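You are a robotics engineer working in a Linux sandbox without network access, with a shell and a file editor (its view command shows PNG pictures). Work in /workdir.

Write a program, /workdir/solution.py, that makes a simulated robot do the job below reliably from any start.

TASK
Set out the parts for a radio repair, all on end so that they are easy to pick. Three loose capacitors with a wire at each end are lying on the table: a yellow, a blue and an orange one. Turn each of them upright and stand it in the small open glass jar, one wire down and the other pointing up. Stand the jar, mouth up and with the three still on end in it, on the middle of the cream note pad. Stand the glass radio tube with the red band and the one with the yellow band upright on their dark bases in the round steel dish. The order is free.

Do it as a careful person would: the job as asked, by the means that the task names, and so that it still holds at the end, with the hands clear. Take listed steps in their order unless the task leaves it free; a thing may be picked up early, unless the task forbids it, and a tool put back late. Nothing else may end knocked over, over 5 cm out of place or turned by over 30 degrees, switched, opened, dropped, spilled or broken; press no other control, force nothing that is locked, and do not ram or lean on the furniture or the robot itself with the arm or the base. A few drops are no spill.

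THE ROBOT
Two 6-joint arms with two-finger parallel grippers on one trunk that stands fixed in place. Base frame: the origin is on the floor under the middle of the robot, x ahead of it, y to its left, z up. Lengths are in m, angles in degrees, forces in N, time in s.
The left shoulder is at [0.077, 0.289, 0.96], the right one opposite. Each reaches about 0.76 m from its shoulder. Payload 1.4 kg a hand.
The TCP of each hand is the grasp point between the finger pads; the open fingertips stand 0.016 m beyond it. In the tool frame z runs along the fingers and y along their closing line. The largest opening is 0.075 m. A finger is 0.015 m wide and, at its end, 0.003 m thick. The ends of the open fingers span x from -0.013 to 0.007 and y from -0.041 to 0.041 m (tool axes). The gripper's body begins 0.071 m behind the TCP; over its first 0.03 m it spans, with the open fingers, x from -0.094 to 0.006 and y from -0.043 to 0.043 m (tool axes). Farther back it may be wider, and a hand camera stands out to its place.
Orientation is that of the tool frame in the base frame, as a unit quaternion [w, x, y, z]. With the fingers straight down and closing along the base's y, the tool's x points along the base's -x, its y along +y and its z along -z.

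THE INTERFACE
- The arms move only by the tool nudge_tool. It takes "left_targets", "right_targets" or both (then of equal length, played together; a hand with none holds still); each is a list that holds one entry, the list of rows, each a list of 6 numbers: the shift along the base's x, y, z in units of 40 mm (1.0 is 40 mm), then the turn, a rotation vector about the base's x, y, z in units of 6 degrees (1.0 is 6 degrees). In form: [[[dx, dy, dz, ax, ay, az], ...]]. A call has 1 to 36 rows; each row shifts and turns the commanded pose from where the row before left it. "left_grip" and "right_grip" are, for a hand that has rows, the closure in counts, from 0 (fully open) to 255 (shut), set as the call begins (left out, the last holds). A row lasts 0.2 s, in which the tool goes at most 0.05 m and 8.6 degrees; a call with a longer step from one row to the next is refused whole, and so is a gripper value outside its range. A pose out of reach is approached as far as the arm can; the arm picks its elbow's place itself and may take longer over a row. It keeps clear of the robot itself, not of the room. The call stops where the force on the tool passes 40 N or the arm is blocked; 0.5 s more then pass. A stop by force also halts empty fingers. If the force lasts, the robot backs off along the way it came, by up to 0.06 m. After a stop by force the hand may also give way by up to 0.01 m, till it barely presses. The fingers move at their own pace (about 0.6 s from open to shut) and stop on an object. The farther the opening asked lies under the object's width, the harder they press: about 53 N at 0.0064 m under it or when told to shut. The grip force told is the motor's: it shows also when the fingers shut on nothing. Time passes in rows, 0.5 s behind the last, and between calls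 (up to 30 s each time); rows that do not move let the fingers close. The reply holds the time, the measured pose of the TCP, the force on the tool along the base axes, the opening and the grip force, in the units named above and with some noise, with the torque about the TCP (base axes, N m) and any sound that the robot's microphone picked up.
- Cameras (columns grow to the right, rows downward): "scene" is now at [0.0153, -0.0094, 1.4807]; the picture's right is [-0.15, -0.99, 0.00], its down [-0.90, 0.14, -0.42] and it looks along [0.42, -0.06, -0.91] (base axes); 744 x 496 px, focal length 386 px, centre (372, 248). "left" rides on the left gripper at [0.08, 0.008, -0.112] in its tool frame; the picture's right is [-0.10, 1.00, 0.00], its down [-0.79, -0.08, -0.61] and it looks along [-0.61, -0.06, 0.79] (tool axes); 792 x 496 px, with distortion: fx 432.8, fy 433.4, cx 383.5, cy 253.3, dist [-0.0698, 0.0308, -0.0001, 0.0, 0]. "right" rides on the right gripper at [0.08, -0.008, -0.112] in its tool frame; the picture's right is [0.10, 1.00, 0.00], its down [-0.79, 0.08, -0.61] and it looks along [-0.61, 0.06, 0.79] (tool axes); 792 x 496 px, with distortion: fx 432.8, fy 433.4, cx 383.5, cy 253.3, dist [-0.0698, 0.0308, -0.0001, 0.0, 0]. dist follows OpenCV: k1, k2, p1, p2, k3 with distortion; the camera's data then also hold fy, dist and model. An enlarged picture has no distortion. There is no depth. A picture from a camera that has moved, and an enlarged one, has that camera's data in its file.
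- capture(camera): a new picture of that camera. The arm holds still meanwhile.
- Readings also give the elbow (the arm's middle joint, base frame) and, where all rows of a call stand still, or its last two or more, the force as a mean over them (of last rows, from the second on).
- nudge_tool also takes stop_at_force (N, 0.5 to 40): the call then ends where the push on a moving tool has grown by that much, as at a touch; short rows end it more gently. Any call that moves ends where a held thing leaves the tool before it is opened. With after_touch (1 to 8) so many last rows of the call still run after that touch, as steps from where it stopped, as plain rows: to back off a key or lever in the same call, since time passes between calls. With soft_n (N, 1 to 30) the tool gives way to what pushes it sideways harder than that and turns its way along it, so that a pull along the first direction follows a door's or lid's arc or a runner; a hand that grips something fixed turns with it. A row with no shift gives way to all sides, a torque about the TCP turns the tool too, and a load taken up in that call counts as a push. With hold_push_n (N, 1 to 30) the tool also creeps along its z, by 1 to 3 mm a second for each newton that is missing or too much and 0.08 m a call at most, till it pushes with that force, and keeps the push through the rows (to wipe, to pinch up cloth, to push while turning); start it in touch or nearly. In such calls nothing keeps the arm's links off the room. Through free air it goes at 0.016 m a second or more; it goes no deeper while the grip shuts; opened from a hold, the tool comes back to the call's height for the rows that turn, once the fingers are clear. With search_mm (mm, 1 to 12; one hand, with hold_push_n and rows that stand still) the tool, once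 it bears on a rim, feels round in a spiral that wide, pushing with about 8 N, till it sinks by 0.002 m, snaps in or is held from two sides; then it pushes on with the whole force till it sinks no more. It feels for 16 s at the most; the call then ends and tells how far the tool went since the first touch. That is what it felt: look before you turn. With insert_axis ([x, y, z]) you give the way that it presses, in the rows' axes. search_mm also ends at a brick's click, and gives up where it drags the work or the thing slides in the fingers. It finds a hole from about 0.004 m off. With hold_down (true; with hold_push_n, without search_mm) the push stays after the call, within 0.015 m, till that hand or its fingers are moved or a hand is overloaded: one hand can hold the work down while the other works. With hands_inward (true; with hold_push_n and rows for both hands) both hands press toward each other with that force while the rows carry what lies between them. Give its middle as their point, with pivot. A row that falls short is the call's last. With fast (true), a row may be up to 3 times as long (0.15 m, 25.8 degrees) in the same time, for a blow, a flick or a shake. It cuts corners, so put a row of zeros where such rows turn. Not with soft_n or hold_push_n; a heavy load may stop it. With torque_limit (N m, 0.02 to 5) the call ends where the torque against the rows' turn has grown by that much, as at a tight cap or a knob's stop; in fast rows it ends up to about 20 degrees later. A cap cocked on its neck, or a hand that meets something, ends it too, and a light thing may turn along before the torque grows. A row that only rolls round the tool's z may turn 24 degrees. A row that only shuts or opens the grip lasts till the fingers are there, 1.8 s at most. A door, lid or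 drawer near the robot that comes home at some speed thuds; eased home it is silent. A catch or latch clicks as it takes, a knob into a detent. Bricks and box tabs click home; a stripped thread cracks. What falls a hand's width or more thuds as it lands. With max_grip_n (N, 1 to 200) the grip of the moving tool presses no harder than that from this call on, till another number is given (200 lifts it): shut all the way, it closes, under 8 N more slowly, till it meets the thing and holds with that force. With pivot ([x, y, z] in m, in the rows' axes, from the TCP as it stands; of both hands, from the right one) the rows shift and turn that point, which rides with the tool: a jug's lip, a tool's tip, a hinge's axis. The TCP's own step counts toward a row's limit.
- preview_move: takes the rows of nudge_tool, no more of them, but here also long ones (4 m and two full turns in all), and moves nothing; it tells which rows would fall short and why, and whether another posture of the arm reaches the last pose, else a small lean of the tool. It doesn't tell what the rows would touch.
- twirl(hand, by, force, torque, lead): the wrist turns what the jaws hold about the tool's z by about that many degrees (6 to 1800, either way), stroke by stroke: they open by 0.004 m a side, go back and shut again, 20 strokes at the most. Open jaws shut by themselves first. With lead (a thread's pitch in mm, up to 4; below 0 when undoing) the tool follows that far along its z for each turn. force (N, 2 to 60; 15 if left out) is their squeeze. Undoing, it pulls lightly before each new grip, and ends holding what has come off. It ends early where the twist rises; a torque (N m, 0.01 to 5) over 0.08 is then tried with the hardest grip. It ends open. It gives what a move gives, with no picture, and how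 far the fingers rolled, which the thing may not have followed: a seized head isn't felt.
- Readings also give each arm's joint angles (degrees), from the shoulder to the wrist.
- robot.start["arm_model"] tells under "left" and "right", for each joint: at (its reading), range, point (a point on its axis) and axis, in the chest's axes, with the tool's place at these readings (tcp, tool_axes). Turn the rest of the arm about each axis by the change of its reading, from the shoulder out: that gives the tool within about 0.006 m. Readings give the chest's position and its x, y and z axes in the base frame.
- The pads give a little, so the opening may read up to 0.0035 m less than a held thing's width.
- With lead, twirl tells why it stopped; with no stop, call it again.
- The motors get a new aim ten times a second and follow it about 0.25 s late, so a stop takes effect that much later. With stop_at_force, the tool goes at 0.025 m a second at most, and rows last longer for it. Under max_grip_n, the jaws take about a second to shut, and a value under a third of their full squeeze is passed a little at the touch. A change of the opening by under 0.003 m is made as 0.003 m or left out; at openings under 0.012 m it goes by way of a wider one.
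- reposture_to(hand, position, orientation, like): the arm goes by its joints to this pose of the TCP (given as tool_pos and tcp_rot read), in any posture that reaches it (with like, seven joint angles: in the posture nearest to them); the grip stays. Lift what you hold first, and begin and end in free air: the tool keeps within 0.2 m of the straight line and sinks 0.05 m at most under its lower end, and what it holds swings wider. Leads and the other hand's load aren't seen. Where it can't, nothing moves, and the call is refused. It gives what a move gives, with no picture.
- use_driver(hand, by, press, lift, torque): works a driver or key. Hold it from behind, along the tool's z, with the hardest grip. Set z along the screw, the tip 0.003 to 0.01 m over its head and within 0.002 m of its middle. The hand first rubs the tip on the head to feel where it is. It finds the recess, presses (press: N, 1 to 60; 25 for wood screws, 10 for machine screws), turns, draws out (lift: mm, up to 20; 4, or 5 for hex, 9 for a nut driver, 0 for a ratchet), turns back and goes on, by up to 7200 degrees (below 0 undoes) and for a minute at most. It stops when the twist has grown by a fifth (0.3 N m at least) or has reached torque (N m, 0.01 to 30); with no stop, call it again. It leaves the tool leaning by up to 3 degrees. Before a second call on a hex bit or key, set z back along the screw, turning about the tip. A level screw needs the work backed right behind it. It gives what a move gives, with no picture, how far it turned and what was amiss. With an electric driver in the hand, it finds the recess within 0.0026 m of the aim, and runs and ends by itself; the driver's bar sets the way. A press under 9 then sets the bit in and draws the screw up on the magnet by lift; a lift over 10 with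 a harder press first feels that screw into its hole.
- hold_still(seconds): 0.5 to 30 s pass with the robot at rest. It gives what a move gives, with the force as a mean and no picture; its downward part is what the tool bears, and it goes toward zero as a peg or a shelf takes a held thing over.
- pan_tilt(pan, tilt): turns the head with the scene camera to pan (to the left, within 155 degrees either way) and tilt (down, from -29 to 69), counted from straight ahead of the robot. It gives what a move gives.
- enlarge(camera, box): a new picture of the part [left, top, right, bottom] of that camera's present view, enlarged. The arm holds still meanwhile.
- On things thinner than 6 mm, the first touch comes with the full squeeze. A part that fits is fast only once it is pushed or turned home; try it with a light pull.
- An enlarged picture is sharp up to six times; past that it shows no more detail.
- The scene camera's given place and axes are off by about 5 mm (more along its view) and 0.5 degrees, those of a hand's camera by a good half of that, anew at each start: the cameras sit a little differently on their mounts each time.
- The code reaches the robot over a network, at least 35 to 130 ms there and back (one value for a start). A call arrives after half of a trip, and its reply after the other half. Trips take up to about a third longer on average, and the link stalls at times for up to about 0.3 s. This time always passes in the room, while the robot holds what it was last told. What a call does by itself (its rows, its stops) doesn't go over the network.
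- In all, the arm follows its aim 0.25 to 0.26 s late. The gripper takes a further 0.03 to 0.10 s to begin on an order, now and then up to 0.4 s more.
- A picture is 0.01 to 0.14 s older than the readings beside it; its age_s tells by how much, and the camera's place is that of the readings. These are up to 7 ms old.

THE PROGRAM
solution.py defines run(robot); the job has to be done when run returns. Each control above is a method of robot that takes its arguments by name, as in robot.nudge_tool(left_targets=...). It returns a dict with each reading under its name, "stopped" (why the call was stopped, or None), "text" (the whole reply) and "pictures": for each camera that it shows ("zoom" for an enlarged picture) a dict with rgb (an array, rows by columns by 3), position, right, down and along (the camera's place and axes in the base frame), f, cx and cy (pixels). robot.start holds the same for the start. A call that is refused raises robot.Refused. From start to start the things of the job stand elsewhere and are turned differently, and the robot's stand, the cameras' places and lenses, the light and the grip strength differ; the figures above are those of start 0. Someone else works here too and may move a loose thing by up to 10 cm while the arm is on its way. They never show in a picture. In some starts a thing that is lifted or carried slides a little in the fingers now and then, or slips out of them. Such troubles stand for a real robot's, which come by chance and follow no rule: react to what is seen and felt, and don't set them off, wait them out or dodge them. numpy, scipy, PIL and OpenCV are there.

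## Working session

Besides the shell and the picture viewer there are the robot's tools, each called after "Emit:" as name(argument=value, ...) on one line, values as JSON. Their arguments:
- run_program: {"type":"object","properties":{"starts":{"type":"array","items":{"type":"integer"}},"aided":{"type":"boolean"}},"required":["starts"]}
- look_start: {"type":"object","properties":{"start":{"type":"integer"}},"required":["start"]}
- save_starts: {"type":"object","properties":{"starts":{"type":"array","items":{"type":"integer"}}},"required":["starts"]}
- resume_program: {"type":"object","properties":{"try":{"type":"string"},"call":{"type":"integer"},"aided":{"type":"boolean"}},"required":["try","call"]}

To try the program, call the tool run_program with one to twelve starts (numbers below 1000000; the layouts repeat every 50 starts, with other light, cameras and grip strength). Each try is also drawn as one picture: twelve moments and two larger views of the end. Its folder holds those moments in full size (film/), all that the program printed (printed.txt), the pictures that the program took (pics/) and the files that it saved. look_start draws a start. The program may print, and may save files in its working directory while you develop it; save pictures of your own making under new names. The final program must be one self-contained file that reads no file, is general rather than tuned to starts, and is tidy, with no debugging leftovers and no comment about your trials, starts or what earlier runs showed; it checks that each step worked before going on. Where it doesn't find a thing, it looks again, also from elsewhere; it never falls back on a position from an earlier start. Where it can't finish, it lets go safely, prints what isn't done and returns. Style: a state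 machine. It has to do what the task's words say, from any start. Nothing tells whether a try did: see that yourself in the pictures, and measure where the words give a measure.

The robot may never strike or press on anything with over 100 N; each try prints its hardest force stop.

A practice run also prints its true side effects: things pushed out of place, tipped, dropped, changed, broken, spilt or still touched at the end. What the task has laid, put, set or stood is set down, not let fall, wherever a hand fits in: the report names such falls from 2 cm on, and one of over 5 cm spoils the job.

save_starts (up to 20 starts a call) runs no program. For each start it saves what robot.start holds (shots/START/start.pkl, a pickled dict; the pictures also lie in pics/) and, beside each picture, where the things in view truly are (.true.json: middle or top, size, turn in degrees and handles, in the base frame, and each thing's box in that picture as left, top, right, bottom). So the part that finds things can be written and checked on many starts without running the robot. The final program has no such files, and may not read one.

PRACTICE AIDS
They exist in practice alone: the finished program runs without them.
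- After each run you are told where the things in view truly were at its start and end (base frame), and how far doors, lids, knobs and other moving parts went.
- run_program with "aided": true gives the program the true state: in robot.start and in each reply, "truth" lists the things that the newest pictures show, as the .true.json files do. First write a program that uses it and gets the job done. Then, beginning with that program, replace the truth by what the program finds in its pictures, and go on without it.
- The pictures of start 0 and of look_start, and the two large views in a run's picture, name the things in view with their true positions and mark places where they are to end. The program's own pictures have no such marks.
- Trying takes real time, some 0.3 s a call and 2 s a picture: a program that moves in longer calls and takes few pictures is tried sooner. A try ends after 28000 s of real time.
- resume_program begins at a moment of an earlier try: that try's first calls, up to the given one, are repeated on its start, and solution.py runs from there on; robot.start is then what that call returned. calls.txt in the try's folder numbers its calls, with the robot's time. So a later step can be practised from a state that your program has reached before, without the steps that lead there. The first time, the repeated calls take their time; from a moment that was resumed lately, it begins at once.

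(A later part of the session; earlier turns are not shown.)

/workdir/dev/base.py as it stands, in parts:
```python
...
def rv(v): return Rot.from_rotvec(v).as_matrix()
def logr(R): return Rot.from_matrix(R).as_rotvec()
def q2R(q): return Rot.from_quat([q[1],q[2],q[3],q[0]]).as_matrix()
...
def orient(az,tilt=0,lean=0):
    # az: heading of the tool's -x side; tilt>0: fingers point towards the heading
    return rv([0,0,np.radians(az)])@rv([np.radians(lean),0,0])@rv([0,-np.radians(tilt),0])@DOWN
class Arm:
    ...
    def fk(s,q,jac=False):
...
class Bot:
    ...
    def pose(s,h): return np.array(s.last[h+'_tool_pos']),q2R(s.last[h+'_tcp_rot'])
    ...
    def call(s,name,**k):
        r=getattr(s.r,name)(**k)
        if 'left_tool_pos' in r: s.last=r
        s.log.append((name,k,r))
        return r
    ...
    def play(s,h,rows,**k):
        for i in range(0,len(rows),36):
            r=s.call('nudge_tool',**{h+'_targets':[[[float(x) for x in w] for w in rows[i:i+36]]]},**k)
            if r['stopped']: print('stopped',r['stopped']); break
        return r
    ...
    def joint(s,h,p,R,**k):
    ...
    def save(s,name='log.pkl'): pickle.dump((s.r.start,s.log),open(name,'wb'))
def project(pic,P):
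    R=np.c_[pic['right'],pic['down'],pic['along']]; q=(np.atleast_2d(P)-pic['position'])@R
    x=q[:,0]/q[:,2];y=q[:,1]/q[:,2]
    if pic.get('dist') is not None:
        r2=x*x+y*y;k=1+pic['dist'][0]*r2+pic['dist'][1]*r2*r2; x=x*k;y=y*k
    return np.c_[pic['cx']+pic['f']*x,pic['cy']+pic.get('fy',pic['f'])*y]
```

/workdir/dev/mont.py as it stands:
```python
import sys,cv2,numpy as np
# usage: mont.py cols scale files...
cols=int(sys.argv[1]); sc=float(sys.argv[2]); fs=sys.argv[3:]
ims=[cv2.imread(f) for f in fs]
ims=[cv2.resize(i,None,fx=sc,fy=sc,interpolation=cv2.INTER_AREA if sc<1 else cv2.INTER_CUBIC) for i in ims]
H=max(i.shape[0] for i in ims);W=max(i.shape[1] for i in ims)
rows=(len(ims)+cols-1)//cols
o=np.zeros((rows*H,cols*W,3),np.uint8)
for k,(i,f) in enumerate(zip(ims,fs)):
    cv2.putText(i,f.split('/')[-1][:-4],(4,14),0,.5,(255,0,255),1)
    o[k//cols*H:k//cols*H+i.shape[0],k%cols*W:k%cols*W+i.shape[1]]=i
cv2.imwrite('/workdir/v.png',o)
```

View /workdir/v1.png

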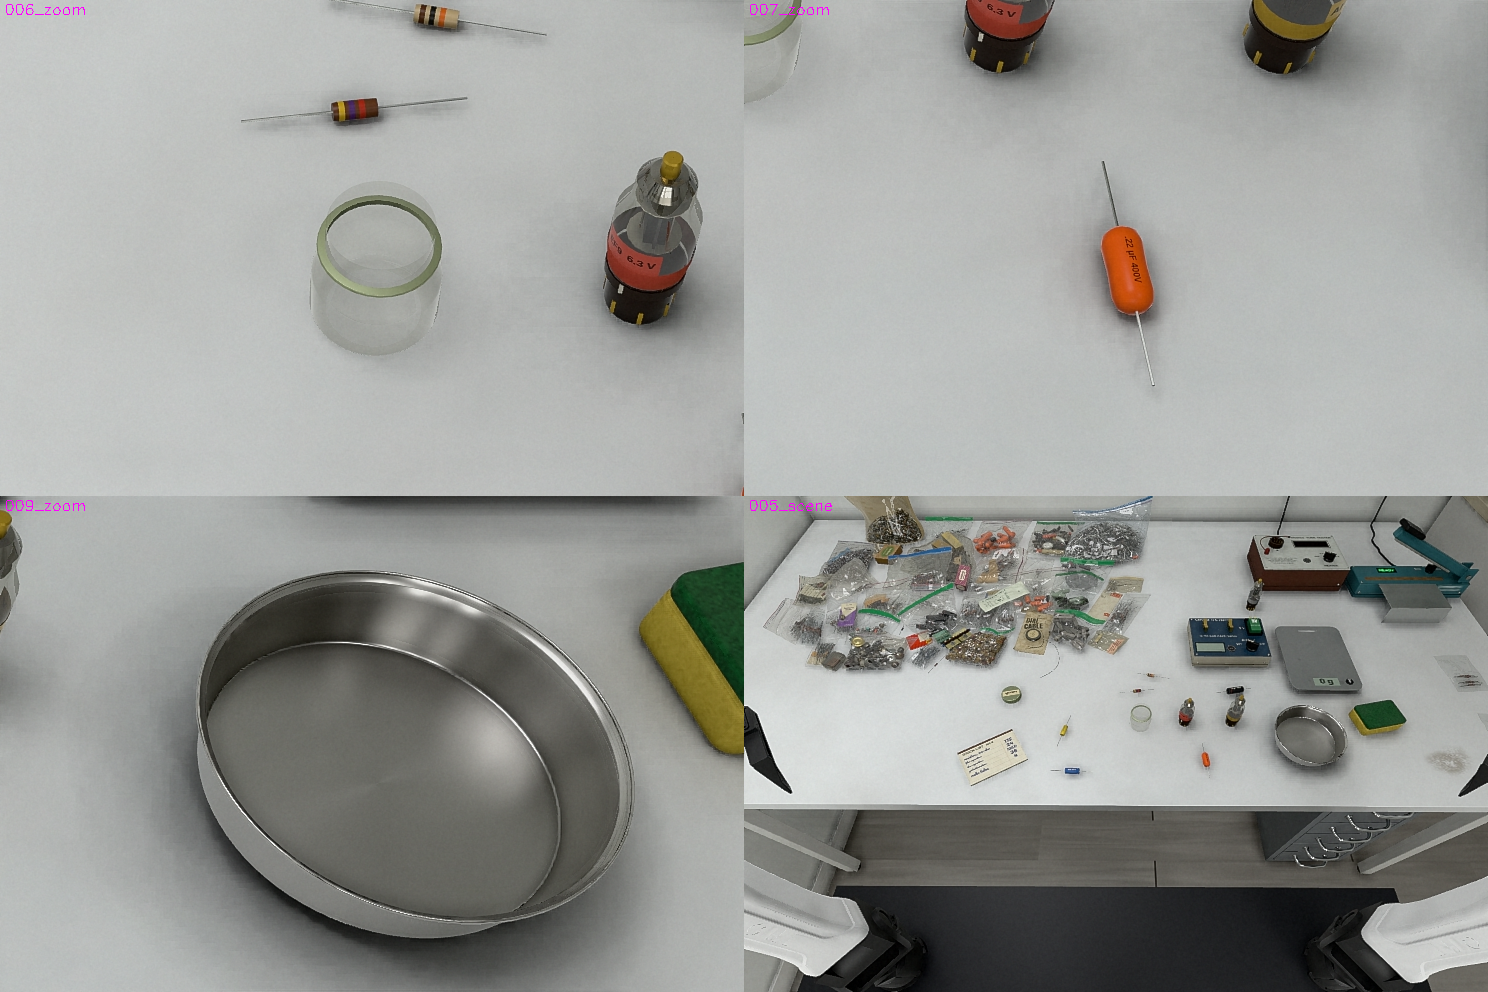

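View /workdir/v.png

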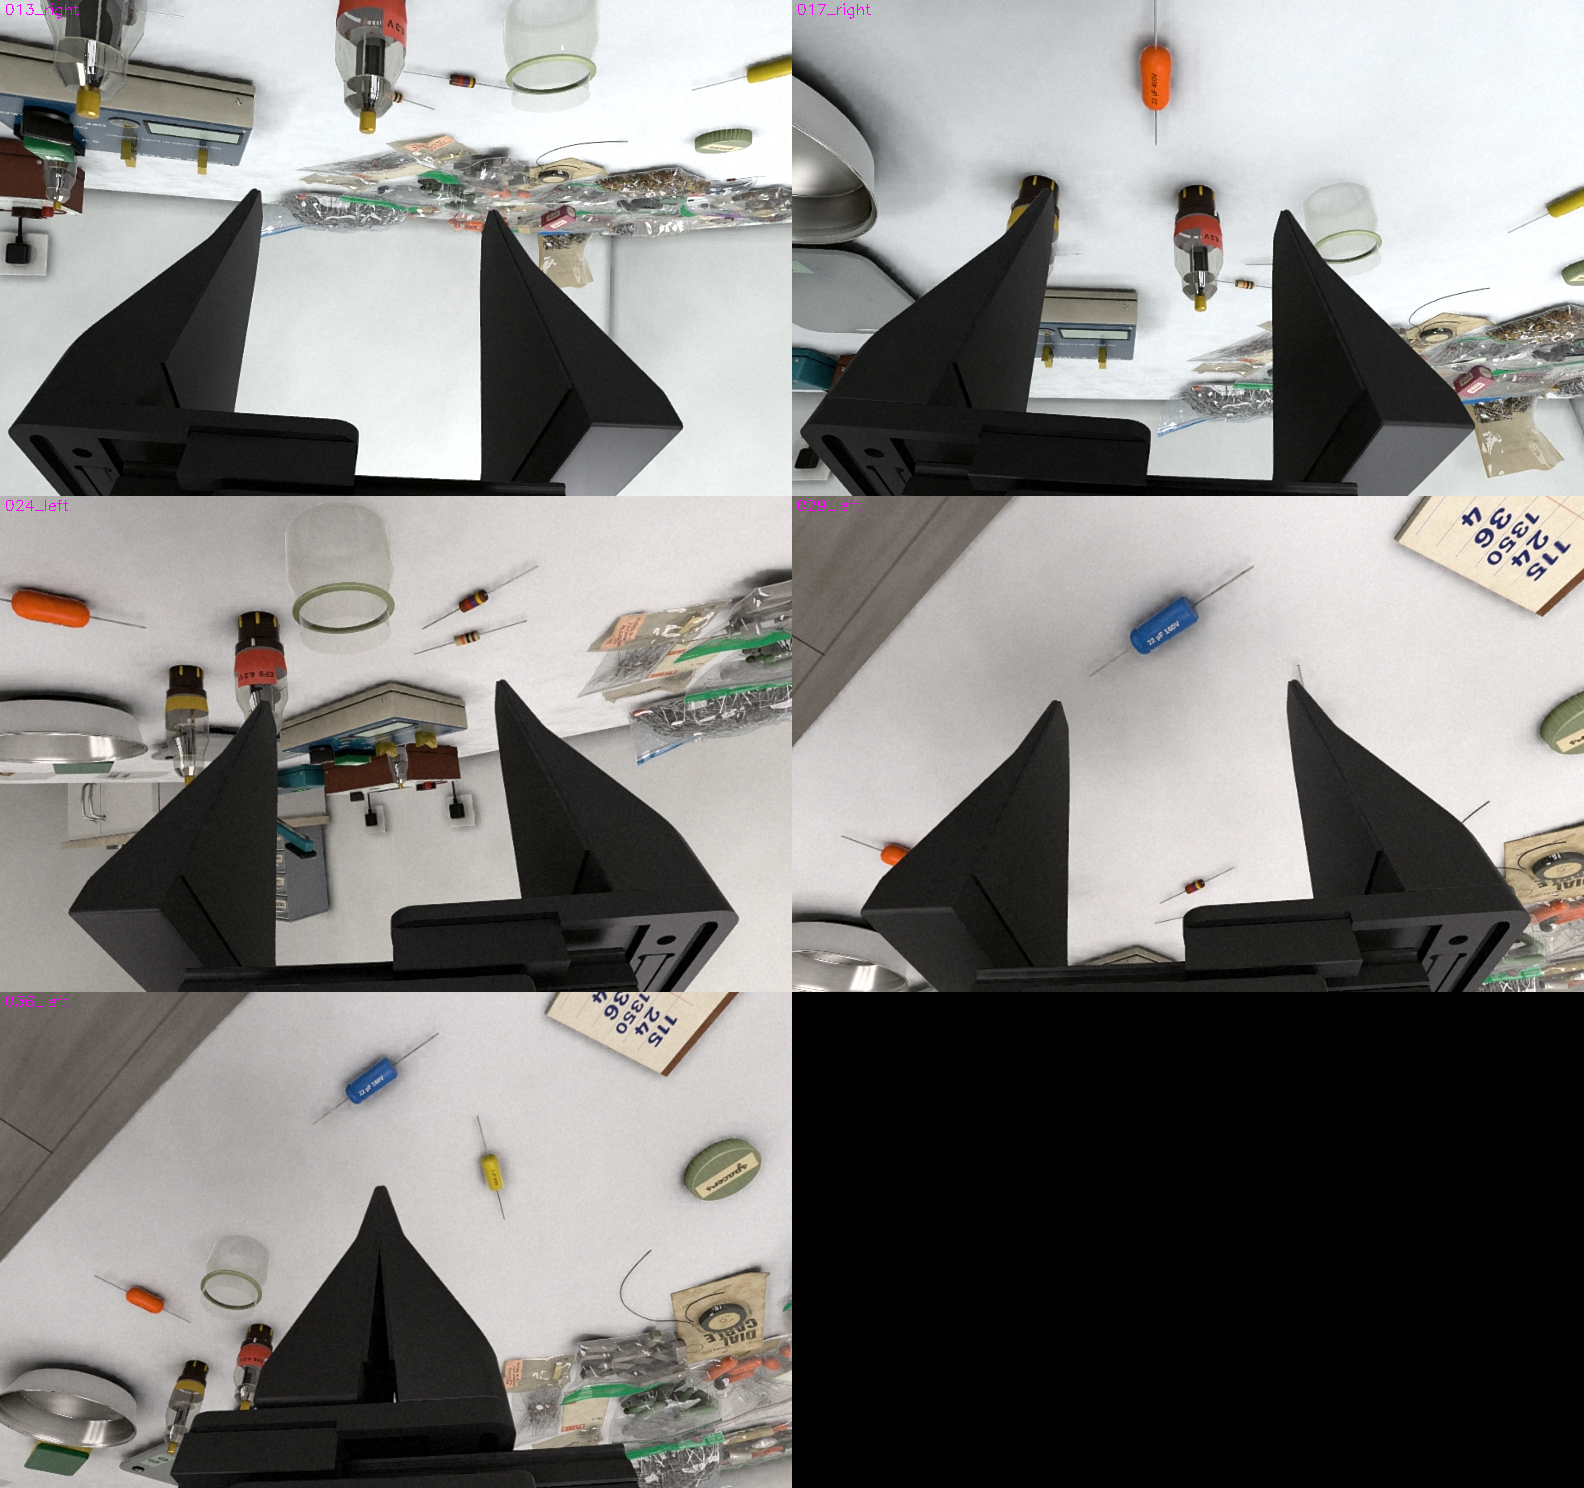

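```bash
cd /workdir; cat >> dev/base.py <<'E'
def truth(r): return {t['name']:t for t in r['truth']}
CAM={'left':(np.array([.08,.008,-.112]),np.array([[-.10,1,0],[-.79,-.08,-.61],[-.61,-.06,.79]]).T),
     'right':(np.array([.08,-.008,-.112]),np.array([[.10,1,0],[-.79,.08,-.61],[-.61,.06,.79]]).T)}
E
cat dev/base.py > solution.py; cat >> solution.py <<'E'
def run(robot):
    b=Bot(robot); T=truth(robot.start); rng=np.random.default_rng(int(robot.start['left_tool_pos'][0]*1e4))
    park={h:(np.array([.24,.5*sg,1.0]),orient(40*sg)) for h,sg in(('left',1),('right',-1))}
    for h in park: b.joint(h,*park[h])
    b.call('pan_tilt',pan=0,tilt=58)
    r=b.call('capture',camera='scene'); T=truth(r)
    L=np.array([t['centre'] for n,t in T.items() if any(k in n for k in('capacitor','resistor','tube','lid','glass jar','pad')) and 'size' in t])
    for h in('left','right'):
        a=b.arm[h]; pic0=robot.start['pictures'][h]
        mask=cv2.dilate((pic0['rgb'].max(2)<70).astype(np.uint8),np.ones((21,21),np.uint8)); mask[:170]=0
        def body(q):
            p,R=a.fk(q); return p+np.array([[0,0,.016],[-.1,.05,-.07],[-.1,-.05,-.07],[.11,0,-.11],[0,0,-.2]])@R.T
        n=0
        while n<22:
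            q=np.radians([rng.uniform(-10,60),rng.uniform(0,85),rng.uniform(20,130),rng.uniform(-20,85),rng.uniform(40,140),rng.uniform(-110,110)])
            p,R=a.fk(q)
            if not(.88<p[2]<1.02 and .28<p[0]<.62 and -.15<p[1]*(1 if h=='left' else -1)<.45) or R[2,2]>-.6: continue
            cp,cR=CAM[h]; W=R@cR
            pic=dict(pic0,position=p+R@cp,right=W[:,0],down=W[:,1],along=W[:,2])
            u=project(pic,L); dz=(L-pic['position'])@W[:,2]; ang=dz/np.linalg.norm(L-pic['position'],axis=1)
            ok=[ang[i]>.6 and 20<u[i,0]<770 and 20<u[i,1]<480 and not mask[int(u[i,1]),int(u[i,0])] for i in range(len(L))]
            if sum(ok)<7: continue
            q0=b.q(h)
            if min(body(q0+(q-q0)*t)[:,2].min() for t in np.linspace(0,1,12))<.875 and n>0 or body(q)[:,2].min()<.88: continue
            b.joint(h,p,R); b.call('capture',camera=h); n+=1
        b.joint(h,*park[h])
    if robot.start['left_tool_pos'][0]==0.3143:
        h='left'
        for R in (orient(-90,90,0),):
            b.joint(h,np.array([.36,.05,1.12]),orient(-60,80,0))
            p=np.array([.36,.05,1.12]); v=p-np.array([.025,0,1.489]); v/=np.linalg.norm(v)
            z=np.array([0,-1.,0]); z-=v*(z@v); z/=np.linalg.norm(z)
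            for y in (v,-v,np.cross(v,z),-np.cross(v,z)):
                R=np.c_[np.cross(y,z),y,z]
                if b.joint(h,p,R) is None: continue
                b.play(h,[[0]*6]*3,left_grip=215)
                pic=b.call('capture',camera='scene')['pictures']['scene']; u=project(pic,b.pose(h)[0]-z*.06)[0]
                b.call('enlarge',camera='scene',box=[int(u[0]-120),int(u[1]-80),int(u[0]+120),int(u[1]+80)])
    b.save()
E
```

```text
(no output)
```

Emit:
run_program(starts=[3,5], aided=true)

```text
start 3: the program ran to its end; ended at 164 s after 103 calls; force stops 0; side effects: none; picture: runs/005_start3/film.png
truly, at the start (base frame, m): electrolytic capacitor middle [0.483, 0.014, 0.766], turned 20.0 degrees; nut jar top [0.61, 0.034, 0.764], turned 157.0 degrees; dipped film capacitor middle [0.451, -0.178, 0.767], turned -111.0 degrees; polyester capacitor middle [0.617, 0.131, 0.765], turned 152.0 degrees; small glass jar middle [0.61, 0.034, 0.786], turned 157.0 degrees; stock list pad middle [0.467, 0.311, 0.762], turned -42.0 degrees; six-volt radio tube middle [0.598, -0.126, 0.802], turned 108.0 degrees; four-volt radio tube middle [0.635, -0.249, 0.807], turned 162.0 degrees; steel parts dish middle [0.542, -0.394, 0.781], turned 13.0 degrees; old paper capacitor middle [0.685, -0.285, 0.768], turned -80.0 degrees; jar lid middle [0.67, 0.25, 0.766], turned -90.0 degrees; large carbon resistor middle [0.685, -0.05, 0.764], turned -82.0 degrees
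truly, at the end (base frame, m): electrolytic capacitor middle [0.483, 0.014, 0.766], turned 20.0 degrees; nut jar top [0.61, 0.034, 0.764], turned 157.0 degrees; dipped film capacitor middle [0.451, -0.178, 0.767], turned -111.0 degrees; polyester capacitor middle [0.617, 0.131, 0.765], turned 152.0 degrees; small glass jar middle [0.61, 0.034, 0.786], turned 157.0 degrees; stock list pad middle [0.467, 0.311, 0.762], turned -42.0 degrees; six-volt radio tube middle [0.598, -0.126, 0.802], turned 108.0 degrees; dish top [0.542, -0.394, 0.774], turned 13.0 degrees; four-volt radio tube middle [0.635, -0.249, 0.807], turned 162.0 degrees; steel parts dish middle [0.542, -0.394, 0.781], turned 13.0 degrees; sponge middle [0.6, -0.59, 0.776]
truly, parts that move: tester range dial turns from 0 (shut) to 120 (open) degrees: 0 at the start, 0 to 0 on the way, 0 at the end; parts scale tare button slides from 0 (shut) to 2 (open) mm: -0 at the start, -0 to -0 on the way, -0 at the end; tester test key slides from 0 (shut) to 2 (open) mm: -0 at the start, -0 to -0 on the way, -0 at the end; right sprung contact slides from 0 (shut) to 1 (open) mm: -0 at the start, -0 to -0 on the way, -0 at the end
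no ik left [0.36 0.05 1.12]
no ik left [0.36 0.05 1.12]

start 5: the program ran to its end; ended at 130 s after 94 calls; force stops 0; side effects: none; picture: runs/005_start5/film.png
truly, at the start (base frame, m): electrolytic capacitor middle [0.398, 0.194, 0.766], turned -20.0 degrees; nut jar top [0.385, 0.092, 0.764], turned 100.0 degrees; dipped film capacitor middle [0.479, 0.029, 0.767], turned 176.0 degrees; polyester capacitor middle [0.507, 0.196, 0.765], turned -100.0 degrees; small glass jar middle [0.385, 0.092, 0.786], turned 100.0 degrees; stock list pad middle [0.402, 0.362, 0.762], turned -70.0 degrees; six-volt radio tube middle [0.541, -0.017, 0.802], turned -19.0 degrees; dish top [0.405, -0.279, 0.774], turned -7.0 degrees; four-volt radio tube middle [0.469, -0.122, 0.807], turned -8.0 degrees; steel parts dish middle [0.405, -0.279, 0.781], turned -7.0 degrees; jar lid middle [0.62, 0.35, 0.766], turned -90.0 degrees; large carbon resistor middle [0.635, 0.05, 0.764], turned -82.0 degrees; old paper capacitor middle [0.635, -0.185, 0.768], turned -80.0 degrees; film resistor middle [0.685, 0.015, 0.764], turned -102.0 degrees
truly, at the end (base frame, m): electrolytic capacitor middle [0.398, 0.194, 0.766], turned -20.0 degrees; nut jar top [0.385, 0.092, 0.764], turned 100.0 degrees; dipped film capacitor middle [0.479, 0.029, 0.767], turned 176.0 degrees; polyester capacitor middle [0.507, 0.196, 0.765], turned -100.0 degrees; small glass jar middle [0.385, 0.092, 0.786], turned 100.0 degrees; stock list pad middle [0.402, 0.362, 0.762], turned -70.0 degrees; six-volt radio tube middle [0.541, -0.017, 0.802], turned -19.0 degrees; dish top [0.405, -0.279, 0.774], turned -7.0 degrees; four-volt radio tube middle [0.469, -0.122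, 0.807], turned -8.0 degrees; steel parts dish middle [0.405, -0.279, 0.781], turned -7.0 degrees; sponge middle [0.55, -0.49, 0.776]; unsealed disc pouch middle [0.51, -0.78, 0.764], turned -96.0 degrees
truly, parts that move: tester test key slides from 0 (shut) to 2 (open) mm: -0 at the start, -0 to -0 on the way, -0 at the end; tester range dial turns from 0 (shut) to 120 (open) degrees: 0 at the start, 0 to 0 on the way, 0 at the end; parts scale tare button slides from 0 (shut) to 2 (open) mm: -0 at the start, -0 to -0 on the way, -0 at the end; right sprung contact slides from 0 (shut) to 1 (open) mm: -0 at the start, -0 to -0 on the way, -0 at the end
```

```bash
cd /workdir/runs/005_start3/pics; ls *zoom.png; python3 /workdir/dev/mont.py 2 1 *zoom.png
```

```text
120_zoom.png
124_zoom.png
```

View /workdir/v.png

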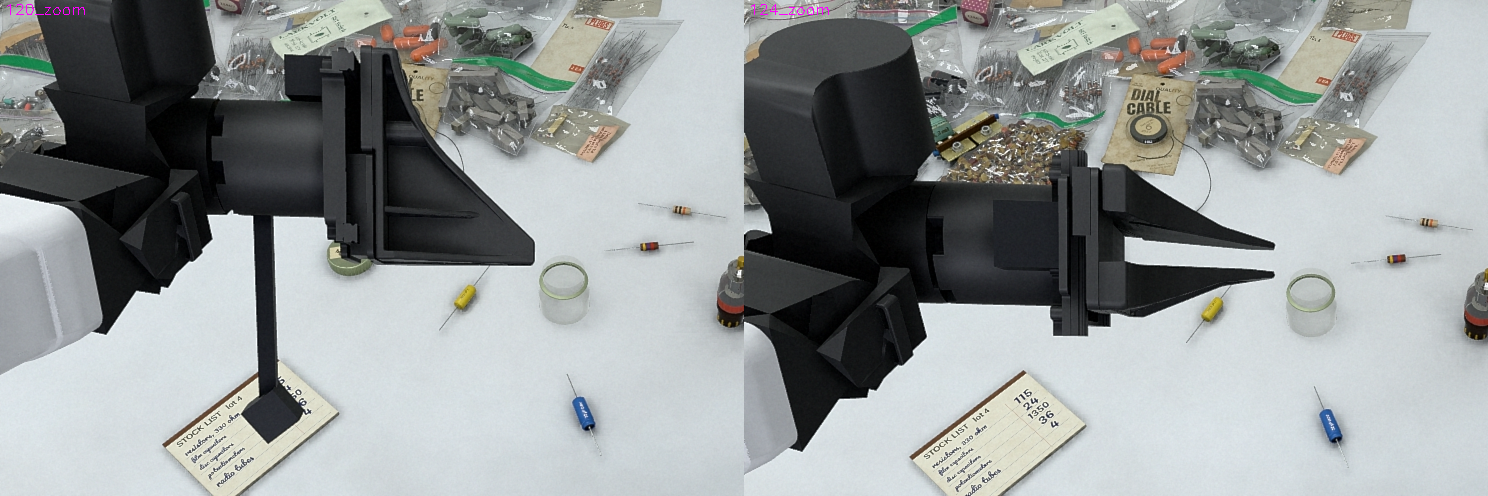

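```bash
cd /workdir; cat > dev/calib.py <<'E'
import sys; sys.path.insert(0,'/workdir/dev')
from base import *
from scipy.optimize import least_squares
def blobs(rgb,lo,hi,smin,vmin=50):
    hsv=cv2.cvtColor(rgb,cv2.COLOR_RGB2HSV); H=hsv[...,0].astype(int)
    m=((H-lo)%180<=(hi-lo)%180)&(hsv[...,1]>smin)&(hsv[...,2]>vmin)
    m=cv2.morphologyEx(m.astype(np.uint8),cv2.MORPH_CLOSE,np.ones((3,3),np.uint8))
    cs,_=cv2.findContours(m,cv2.RETR_EXTERNAL,cv2.CHAIN_APPROX_NONE); out=[]
    for c in cs:
        h=cv2.convexHull(c); M=cv2.moments(h)
        if M['m00']>6: out.append((np.array([M['m10'],M['m01']])/M['m00']+.5,M['m00']))
    return out
def pnp(pic,P,U,w=None):
    R0=np.c_[pic['right'],pic['down'],pic['along']]; R0=Rot.from_matrix(R0).as_matrix()
    def mk(x):
        R=rv(x[3:])@R0; return dict(pic,position=pic['position']+x[:3],right=R[:,0],down=R[:,1],along=R[:,2])
    r=least_squares(lambda x:np.r_[(project(mk(x),P)-U).ravel(),x[:3]/.03],np.zeros(6),loss='soft_l1',f_scale=1.)
    return mk(r.x),r.x,r.fun[:-3].reshape(-1,2)
def marks(pic,T):
    # crude pose from the boxes, then blob centres
    P=[];U=[]
    for n,t in T.items():
        if 'box' in t and 'size' in t and any(k in n for k in('capacitor','resistor','lid','glass jar','tube')):
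            b=t['box']; P.append(t['centre']);U.append([(b[0]+b[2])/2,(b[1]+b[3])/2])
    p1,_,_=pnp(pic,np.array(P),np.array(U))
    rgb=pic['rgb']; out={}
    spec=[('electrolytic capacitor',(100,118,120),0),('dipped film capacitor',(3,16,150),0),('polyester capacitor',(20,34,120),0),
          ('six-volt radio tube',(16,32,110),.038),('four-volt radio tube',(16,32,110),.043)]
    dark=cv2.erode((rgb.max(2)<60).astype(np.uint8),np.ones((7,7),np.uint8)); dark=cv2.dilate(dark,np.ones((13,13),np.uint8))
    dt=cv2.distanceTransform(1-dark,cv2.DIST_L2,3)
    for n,c,dz in spec:
        if n not in T: continue
        X=np.array(T[n]['centre'])+[0,0,dz]; u=project(p1,X)[0]; d=np.linalg.norm(X-p1['position']); rad=433*(.006 if dz else .017)/d
        if not(rad<u[0]<792-rad and rad<u[1]<496-rad) or dt[int(u[1]),int(u[0])]<rad*.7 or (X-p1['position'])@p1['along']<.6*d: continue
        B=[b for b in blobs(rgb,*c) if np.linalg.norm(b[0]-u)<12]
        if B: out[n]=max(B,key=lambda b:b[1])[0]
    return p1,out
if __name__=='__main__':
  for run in sys.argv[1:]:
    start,log=pickle.load(open(run+'/log.pkl','rb')); D=[]; last=start
    for name,k,r in log:
        if 'left_tool_pos' in r: last=r
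        if name=='capture' and k['camera']!='scene':
            h=k['camera']; pic=r['pictures'][h]; T=truth(r); p1,m=marks(pic,T)
            x=np.r_[(p1['position']-pic['position'])*1e3,np.degrees(logr(np.c_[p1['right'],p1['down'],p1['along']]@np.c_[pic['right'],pic['down'],pic['along']].T))]
            print(h,np.round(last[h+'_joint angles']),np.round(x,1),len(m))
E
python3 dev/calib.py runs/005_start3 | head -30
```

```text
Traceback (most recent call last):
  File "/workdir/dev/calib.py", line 44, in <module>
    h=k['camera']; pic=r['pictures'][h]; T=truth(r); p1,m=marks(pic,T)
                                                          ~~~~~^^^^^^^
  File "/workdir/dev/calib.py", line 25, in marks
    p1,_,_=pnp(pic,np.array(P),np.array(U))
           ~~~^^^^^^^^^^^^^^^^^^^^^^^^^^^^^
  File "/workdir/dev/calib.py", line 17, in pnp
    r=least_squares(lambda x:np.r_[(project(mk(x),P)-U).ravel(),x[:3]/.03],np.zeros(6),loss='soft_l1',f_scale=1.)
  File "/workdir/dev/calib.py", line 17, in <lambda>
    r=least_squares(lambda x:np.r_[(project(mk(x),P)-U).ravel(),x[:3]/.03],np.zeros(6),loss='soft_l1',f_scale=1.)
                                    ~~~~~~~^^^^^^^^^
  File "/workdir/dev/base.py", line 72, in project
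    R=np.c_[pic['right'],pic['down'],pic['along']]; q=(np.atleast_2d(P)-pic['position'])@R
                                                       ~~~~~~~~~~~~~~~~^~~~~~~~~~~~~~~~
ValueError: operands could not be broadcast together with shapes (1,0) (3,) 
```

```bash
cd /workdir; python3 -c "
import pickle
start,log=pickle.load(open('runs/005_start3/log.pkl','rb'))
n=0
for name,k,r in log:
    if name=='capture' and k['camera']=='left':
        print([(t['name'][:10],t.get('box')) for t in r['truth']]); n+=1
        if n>1: break
"; ls runs/005_start3/pics | head; cd runs/005_start3/pics;  python3 /workdir/dev/mont.py 4 .5 $(ls *_left.png | head -12)
```

```text
[('electrolyt', None), ('nut jar', None), ('dipped fil', None), ('polyester ', None), ('small glas', None), ('stock list', None), ('six-volt r', None), ('dish', None), ('four-volt ', None), ('jar lid', None), ('steel part', None), ('large carb', None), ('sponge', None)]
[('electrolyt', None), ('nut jar', None), ('dipped fil', None), ('polyester ', None), ('small glas', None), ('stock list', None), ('six-volt r', None), ('dish', None), ('four-volt ', None), ('steel part', None), ('sponge', None), ('large carb', None)]
000_left.json
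000_left.png
000_right.json
000_right.png
000_scene.json
000_scene.png
005_scene.json
005_scene.png
007_left.json
007_left.png
```

View /workdir/v.png

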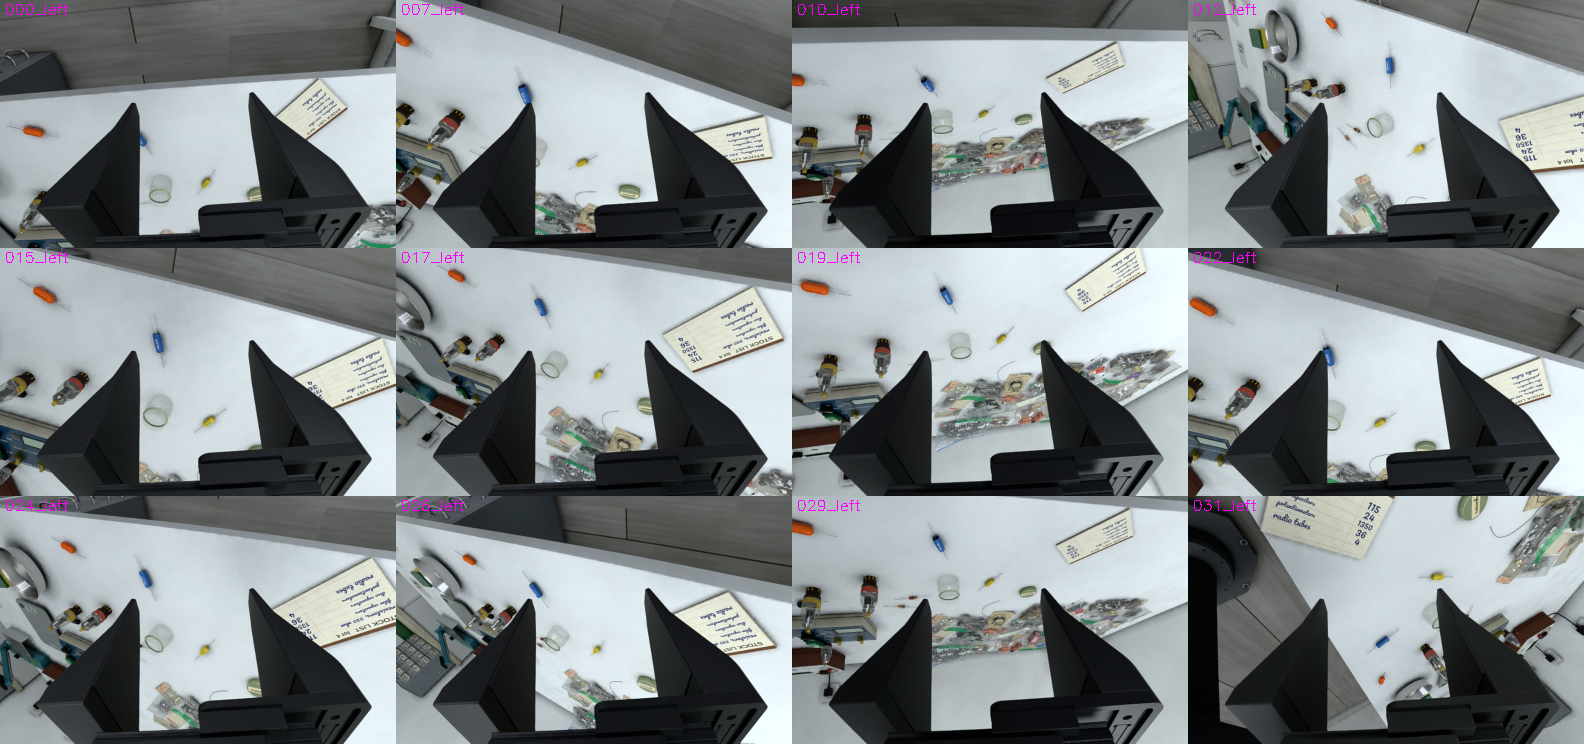

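```bash
cd /workdir; cat > dev/calib.py <<'E'
import sys; sys.path.insert(0,'/workdir/dev')
from base import *
from scipy.optimize import least_squares
def balance(rgb):
    f=rgb.astype(np.float32); g=f.mean(2); s=f.max(2)-f.min(2)
    m=(g>np.percentile(g,70))&(s<45)
    return np.clip(f*(210/np.median(f[m],axis=0)),0,255).astype(np.uint8)
def blobs(rgb,lo,hi,smin,vmin=50):
    hsv=cv2.cvtColor(rgb,cv2.COLOR_RGB2HSV); H=hsv[...,0].astype(int)
    m=((H-lo)%180<=(hi-lo)%180)&(hsv[...,1]>smin)&(hsv[...,2]>vmin)
    m=cv2.morphologyEx(m.astype(np.uint8),cv2.MORPH_CLOSE,np.ones((3,3),np.uint8))
    cs,_=cv2.findContours(m,cv2.RETR_EXTERNAL,cv2.CHAIN_APPROX_NONE); out=[]
    for c in cs:
        h=cv2.convexHull(c); M=cv2.moments(h)
        if M['m00']>6: out.append((np.array([M['m10'],M['m01']])/M['m00']+.5,M['m00']))
    return out
def pnp(pic,P,U,w=None):
    R0=np.c_[pic['right'],pic['down'],pic['along']]; R0=Rot.from_matrix(R0).as_matrix()
    def mk(x):
        R=rv(x[3:])@R0; return dict(pic,position=pic['position']+x[:3],right=R[:,0],down=R[:,1],along=R[:,2])
    r=least_squares(lambda x:np.r_[(project(mk(x),P)-U).ravel(),x[:3]/.02],np.zeros(6),loss='soft_l1',f_scale=1.)
    return mk(r.x),r.x,r.fun[:-3].reshape(-1,2)
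def marks(pic,T):
    rgb=balance(pic['rgb']); out={}
    spec=[('electrolytic capacitor',(100,118,120),0,.012*.026),('dipped film capacitor',(3,16,150),0,.014*.03),('polyester capacitor',(20,34,120),0,.01*.02),
          ('six-volt radio tube',(16,32,110),.038,.007*.008),('four-volt radio tube',(16,32,110),.043,.007*.008),('jar lid',(22,50,35),0,.046*.03),('small glass jar',(24,50,35),.015,.045*.03)]
    dark=cv2.erode((rgb.max(2)<60).astype(np.uint8),np.ones((11,11),np.uint8)); dark=cv2.dilate(dark,np.ones((15,15),np.uint8))
    dt=cv2.distanceTransform(1-dark,cv2.DIST_L2,3)
    C={};X={}
    for n,c,dz,A in spec:
        X[n]=np.array(T[n]['centre'])+[0,0,dz]; d=np.linalg.norm(X[n]-pic['position']); A=A*(433/d)**2
        if (X[n]-pic['position'])@pic['along']<.6*d: continue
        rad=np.sqrt(A)*.8; u=project(pic,X[n])[0]
        C[n]=[b[0] for b in blobs(rgb,*c) if .35*A<b[1]<3*A and np.linalg.norm(b[0]-u)<90 and rad<b[0][0]<792-rad and rad<b[0][1]<496-rad and dt[int(b[0][1]),int(b[0][0])]>rad]
    best=(0,None)
    names=[n for n in C if C[n]]
    import itertools
    for a,b in itertools.combinations(names,2):
        for ua in C[a]:
            for ub in C[b]:
                p,x,res=pnp(pic,np.array([X[a],X[b]]),np.array([ua,ub]))
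                if np.linalg.norm(x[3:])>.2: continue
                m={}
                for n in names:
                    u=project(p,X[n])[0]; k=min(C[n],key=lambda v:np.linalg.norm(v-u))
                    if np.linalg.norm(k-u)<11: m[n]=k
                if len(m)>best[0]: best=(len(m),m)
        if best[0]>=len(names)-1 and best[0]>3: break
    m=best[1] or {}
    if len(m)>=3:
        p,x,res=pnp(pic,np.array([X[n] for n in m]),np.array(list(m.values())))
        # pad corners
        t=T['stock list pad']; a=np.radians(t['yaw']); e=np.array([[np.cos(a),np.sin(a),0],[-np.sin(a),np.cos(a),0]])
        hsv=cv2.cvtColor(cv2.GaussianBlur(rgb,(0,0),.8),cv2.COLOR_RGB2HSV)
        pm=(((hsv[...,1]>22)&(hsv[...,0]<35)&(hsv[...,2]>55))).astype(np.uint8); pm=cv2.morphologyEx(cv2.morphologyEx(pm,cv2.MORPH_CLOSE,np.ones((5,5),np.uint8)),cv2.MORPH_OPEN,np.ones((3,3),np.uint8))
        cs=max(cv2.findContours(pm,cv2.RETR_EXTERNAL,cv2.CHAIN_APPROX_NONE)[0],key=lambda c:cv2.contourArea(c)*(np.linalg.norm(c[:,0].mean(0)-project(p,t['centre'])[0])<100))[:,0]+.5
        cu=project(p,t['centre'])[0]
        for i,(s1,s2) in enumerate([(1,1),(1,-1),(-1,-1),(-1,1)]):
            n='pad%d'%i; X[n]=np.array(t['centre'])+e[0]*s1*.0635+e[1]*s2*.045; u=project(p,X[n])[0]
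            if not(15<u[0]<777 and 15<u[1]<481) or dt[int(u[1]),int(u[0])]<14 or (X[n]-pic['position'])@pic['along']<.6*np.linalg.norm(X[n]-pic['position']): continue
            u1=project(p,X[n]-e[0]*s1*.02)[0]-u;u2=project(p,X[n]-e[1]*s2*.02)[0]-u; d=-(u1/np.linalg.norm(u1)+u2/np.linalg.norm(u2))
            near=cs[np.linalg.norm(cs-u,axis=1)<20]
            if len(near):
                k=near[np.argmax(near@d)]
                if np.linalg.norm(k-u)<14: m[n]=k
    return m,X
if __name__=='__main__':
  for run in sys.argv[1:]:
    start,log=pickle.load(open(run+'/log.pkl','rb')); D=[]; last=start; prev=start; T=truth(start)
    for name,k,r in log: T.update(truth(r))
    for name,k,r in log:
        if 'left_tool_pos' in r: prev=last; last=r
        if name=='capture' and k['camera']!='scene':
            h=k['camera']; pic=r['pictures'][h]; m,X=marks(pic,T)
            if len(m)<4: continue
            p1,x,res=pnp(pic,np.array([X[n] for n in m]),np.array(list(m.values())))
            print(h,np.round(last[h+'_joint angles']),np.round(x[:3]*1e3,1),np.round(np.degrees(x[3:]),1),len(m),np.round(np.sqrt((res**2).mean()),1))
            D.append(dict(h=h,q=np.radians(np.array(last[h+'_joint angles'])[[0,1,3,4,5,6]]),qp=np.radians(np.array(prev[h+'_joint angles'])[[0,1,3,4,5,6]]),p=np.array(last[h+'_tool_pos']),R=q2R(last[h+'_tcp_rot']),pic={a:b for a,b in pic.items() if a!='rgb'},m=m,X=X))
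    pickle.dump((start['arm_model'],D),open(run+'/marks.pkl','wb'))
E
python3 dev/calib.py runs/005_start3; python3 dev/calib.py runs/005_start5 | wc -l
```

```text
left [ 59.  10.   0. 104.  56. 121.  68.] [13.6  9.6 -4.9] [2.6 2.  1.7] 9 0.7
left [-2. 28.  0. 75. 79. 47.  9.] [10.4 -4.   3.9] [-0.3  3.8  1.4] 7 1.6
left [25. 34.  0. 66. 76. 79. 40.] [10.3  1.4 -1.1] [1.6 3.3 1.9] 5 0.3
left [  6.   7.   0. 100.  58.  69.  15.] [ 6.7 -2.1  0.6] [-0.1  3.8  1.5] 9 1.5
left [ 51.  23.   0.  71.  75. 115.  57.] [ 9.6  6.2 -7.8] [2.4 1.7 1.6] 9 1.4
left [32. 19.  0. 93. 60. 87. 50.] [10.6  5.6 -3.5] [1.7 3.1 1.6] 5 0.6
left [  4.  15.   0. 100.  57.  63.   8.] [ 7.3 -2.8  3.4] [0.1 3.9 1.7] 7 1.4
left [ -7.   1.   0. 128.  40.  57.  -6.] [ 8.2 -3.1  2. ] [-1.2  4.2  1.3] 7 0.6
left [ 59.  15.   0.  90.  65. 124.  70.] [ 9.1 14.5 -2.7] [2.1 1.9 0.9] 9 1.1
left [ -4.   2.   0. 119.  32.  72. -98.] [ -1.7  -2.2 -13.7] [-1.3  3.4  1.6] 5 0.5
left [  8.   7.   0. 113.  41.  55.  37.] [10.1  0.   0.6] [0.2 3.9 1.6] 5 1.7
left [-1. 29.  0. 77. 77. 54. 16.] [11.7 -2.1  4.2] [-0.2  3.9  1.4] 6 0.2
left [16.  3.  0. 98. 58. 85. 13.] [ 4.3 -1.3 -1.9] [0.5 3.3 2. ] 8 0.8
left [ 45.   1.   0. 112.  49. 104.  56.] [10.8  7.9 -5.3] [2.  2.8 1.6] 8 0.5
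left [ 3.  7.  0. 93. 68. 68. 12.] [ 8.2 -1.1  1.2] [-0.4  3.9  1.6] 7 0.3
left [  -6.   11.    0.  104.   33.   68. -101.] [  0.5  -2.  -11.3] [-1.3  3.6  1.4] 7 1.3
left [  -4.   25.    0.   89.   45.   68. -100.] [  0.4  -0.1 -13. ] [-1.4  3.8  1.7] 7 0.2
left [ -7.  25.   0.  99.  50.  50. -12.] [ 7.6 -4.8  2.4] [-1.1  4.2  1.3] 7 0.4
left [-4. 24.  0. 81. 74. 48. 13.] [ 8.9 -2.7  3.6] [-0.5  3.6  1.7] 7 1.5
left [ 43.   9.   0.  87.  75. 107.  48.] [10.3  4.1 -4. ] [2.1 2.5 2. ] 8 0.6
left [ -10.   28.    0.   60.   80.   70. -104.] [-3.1 -3.9 -9.6] [-1.4  3.2  1.8] 7 1.2
right [-10.   6.   0. 111.  46.  62. -51.] [-4.7 -1.4 -0.9] [ 0.8 -0.2 -0.8] 8 0.9
right [ -9.  16.   0. 100.  29.  62. -57.] [-4.3 -2.  -2.9] [ 1.2 -0.2 -0.6] 9 1.7
right [ 55.  21.   0.  76.  70. 109.  44.] [-5.   4.2 -2.9] [ 0.7  0.3 -0.8] 9 0.8
right [47.  3.  0. 98. 56. 95. 27.] [-7.5  2.3 -3.5] [ 0.7 -0.  -0.6] 9 0.6
right [ -7.  36.   0.  66.  83.  53. -80.] [-8.2 -4.   0.1] [ 0.4 -0.9 -1.2] 8 1.8
right [ 39.  20.   0.  77.  76. 103.  11.] [-6.3  2.1 -4.1] [ 0.9 -0.1 -1. ] 8 1.6
right [ -6.  24.   0.  79.  74.  56. -78.] [-6.6 -2.3 -1.6] [ 0.7 -0.4 -1.1] 9 0.8
right [ 11.   5.   0.  98.  53.  90. -80.] [-7.7 -5.6 -3.5] [ 1.3 -0.7 -0.8] 11 1.3
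right [ 23.   4.   0. 114.  31.  85.  16.] [-4.4  2.6 -1.5] [ 0.8 -0.2 -0.9] 7 0.5
right [ -5.  31.   0.  83.  50.  55. -66.] [-4.  -1.4 -2.7] [ 1.  -0.1 -0.5] 9 2.1
right [ 59.   6.   0. 105.  39. 113.  45.] [-4.4  3.  -3.8] [ 0.8  0.4 -0.4] 9 0.8
right [ 57.  16.   0.  79.  70. 115.  62.] [-6.5  3.7 -6.7] [ 0.9 -0.2 -0.5] 9 1.3
right [ -6.  13.   0. 115.  34.  53. -78.] [-5.9 -1.1 -3.7] [ 1.  -0.3 -1. ] 8 0.8
right [ 47.   2.   0.  96.  60. 109.  46.] [-5.2  4.6 -4.4] [ 0.9 -0.1 -0.8] 8 0.4
right [  -3.   50.    0.   35.   86.   71. -102.] [-4.7 -5.2 -3.3] [ 1.  -0.4 -0.9] 10 0.8
right [ -4.  46.   0.  53.  70.  62. -60.] [-3.7 -0.8 -2.7] [ 0.9 -0.1 -0.5] 8 0.9
right [  3.  16.   0.  84.  68.  64. -11.] [-7.4  1.4  0.8] [ 0.6 -0.5 -1.1] 9 1.2
right [  5.  18.   0.  94.  44.  76. -83.] [-5.5 -5.5 -3.1] [ 1.2 -0.4 -0.9] 9 0.5
right [  5.  16.   0.  82.  71.  70. -28.] [-4.7 -0.5 -0.7] [ 0.7 -0.1 -0.9] 9 0.7
right [-10.  12.   0. 111.  38.  59. -54.] [-2.7 -1.9 -0.4] [ 0.9  0.1 -0.4] 8 0.6
right [ -1.   7.   0.  92.  66.  66. -39.] [-5.5 -0.8 -1.9] [ 0.9 -0.3 -1. ] 9 0.4
right [ 58.  14.   0.  85.  65. 117.  52.] [-5.7  4.1 -6.1] [ 0.9  0.  -0.7] 7 0.4
43
```

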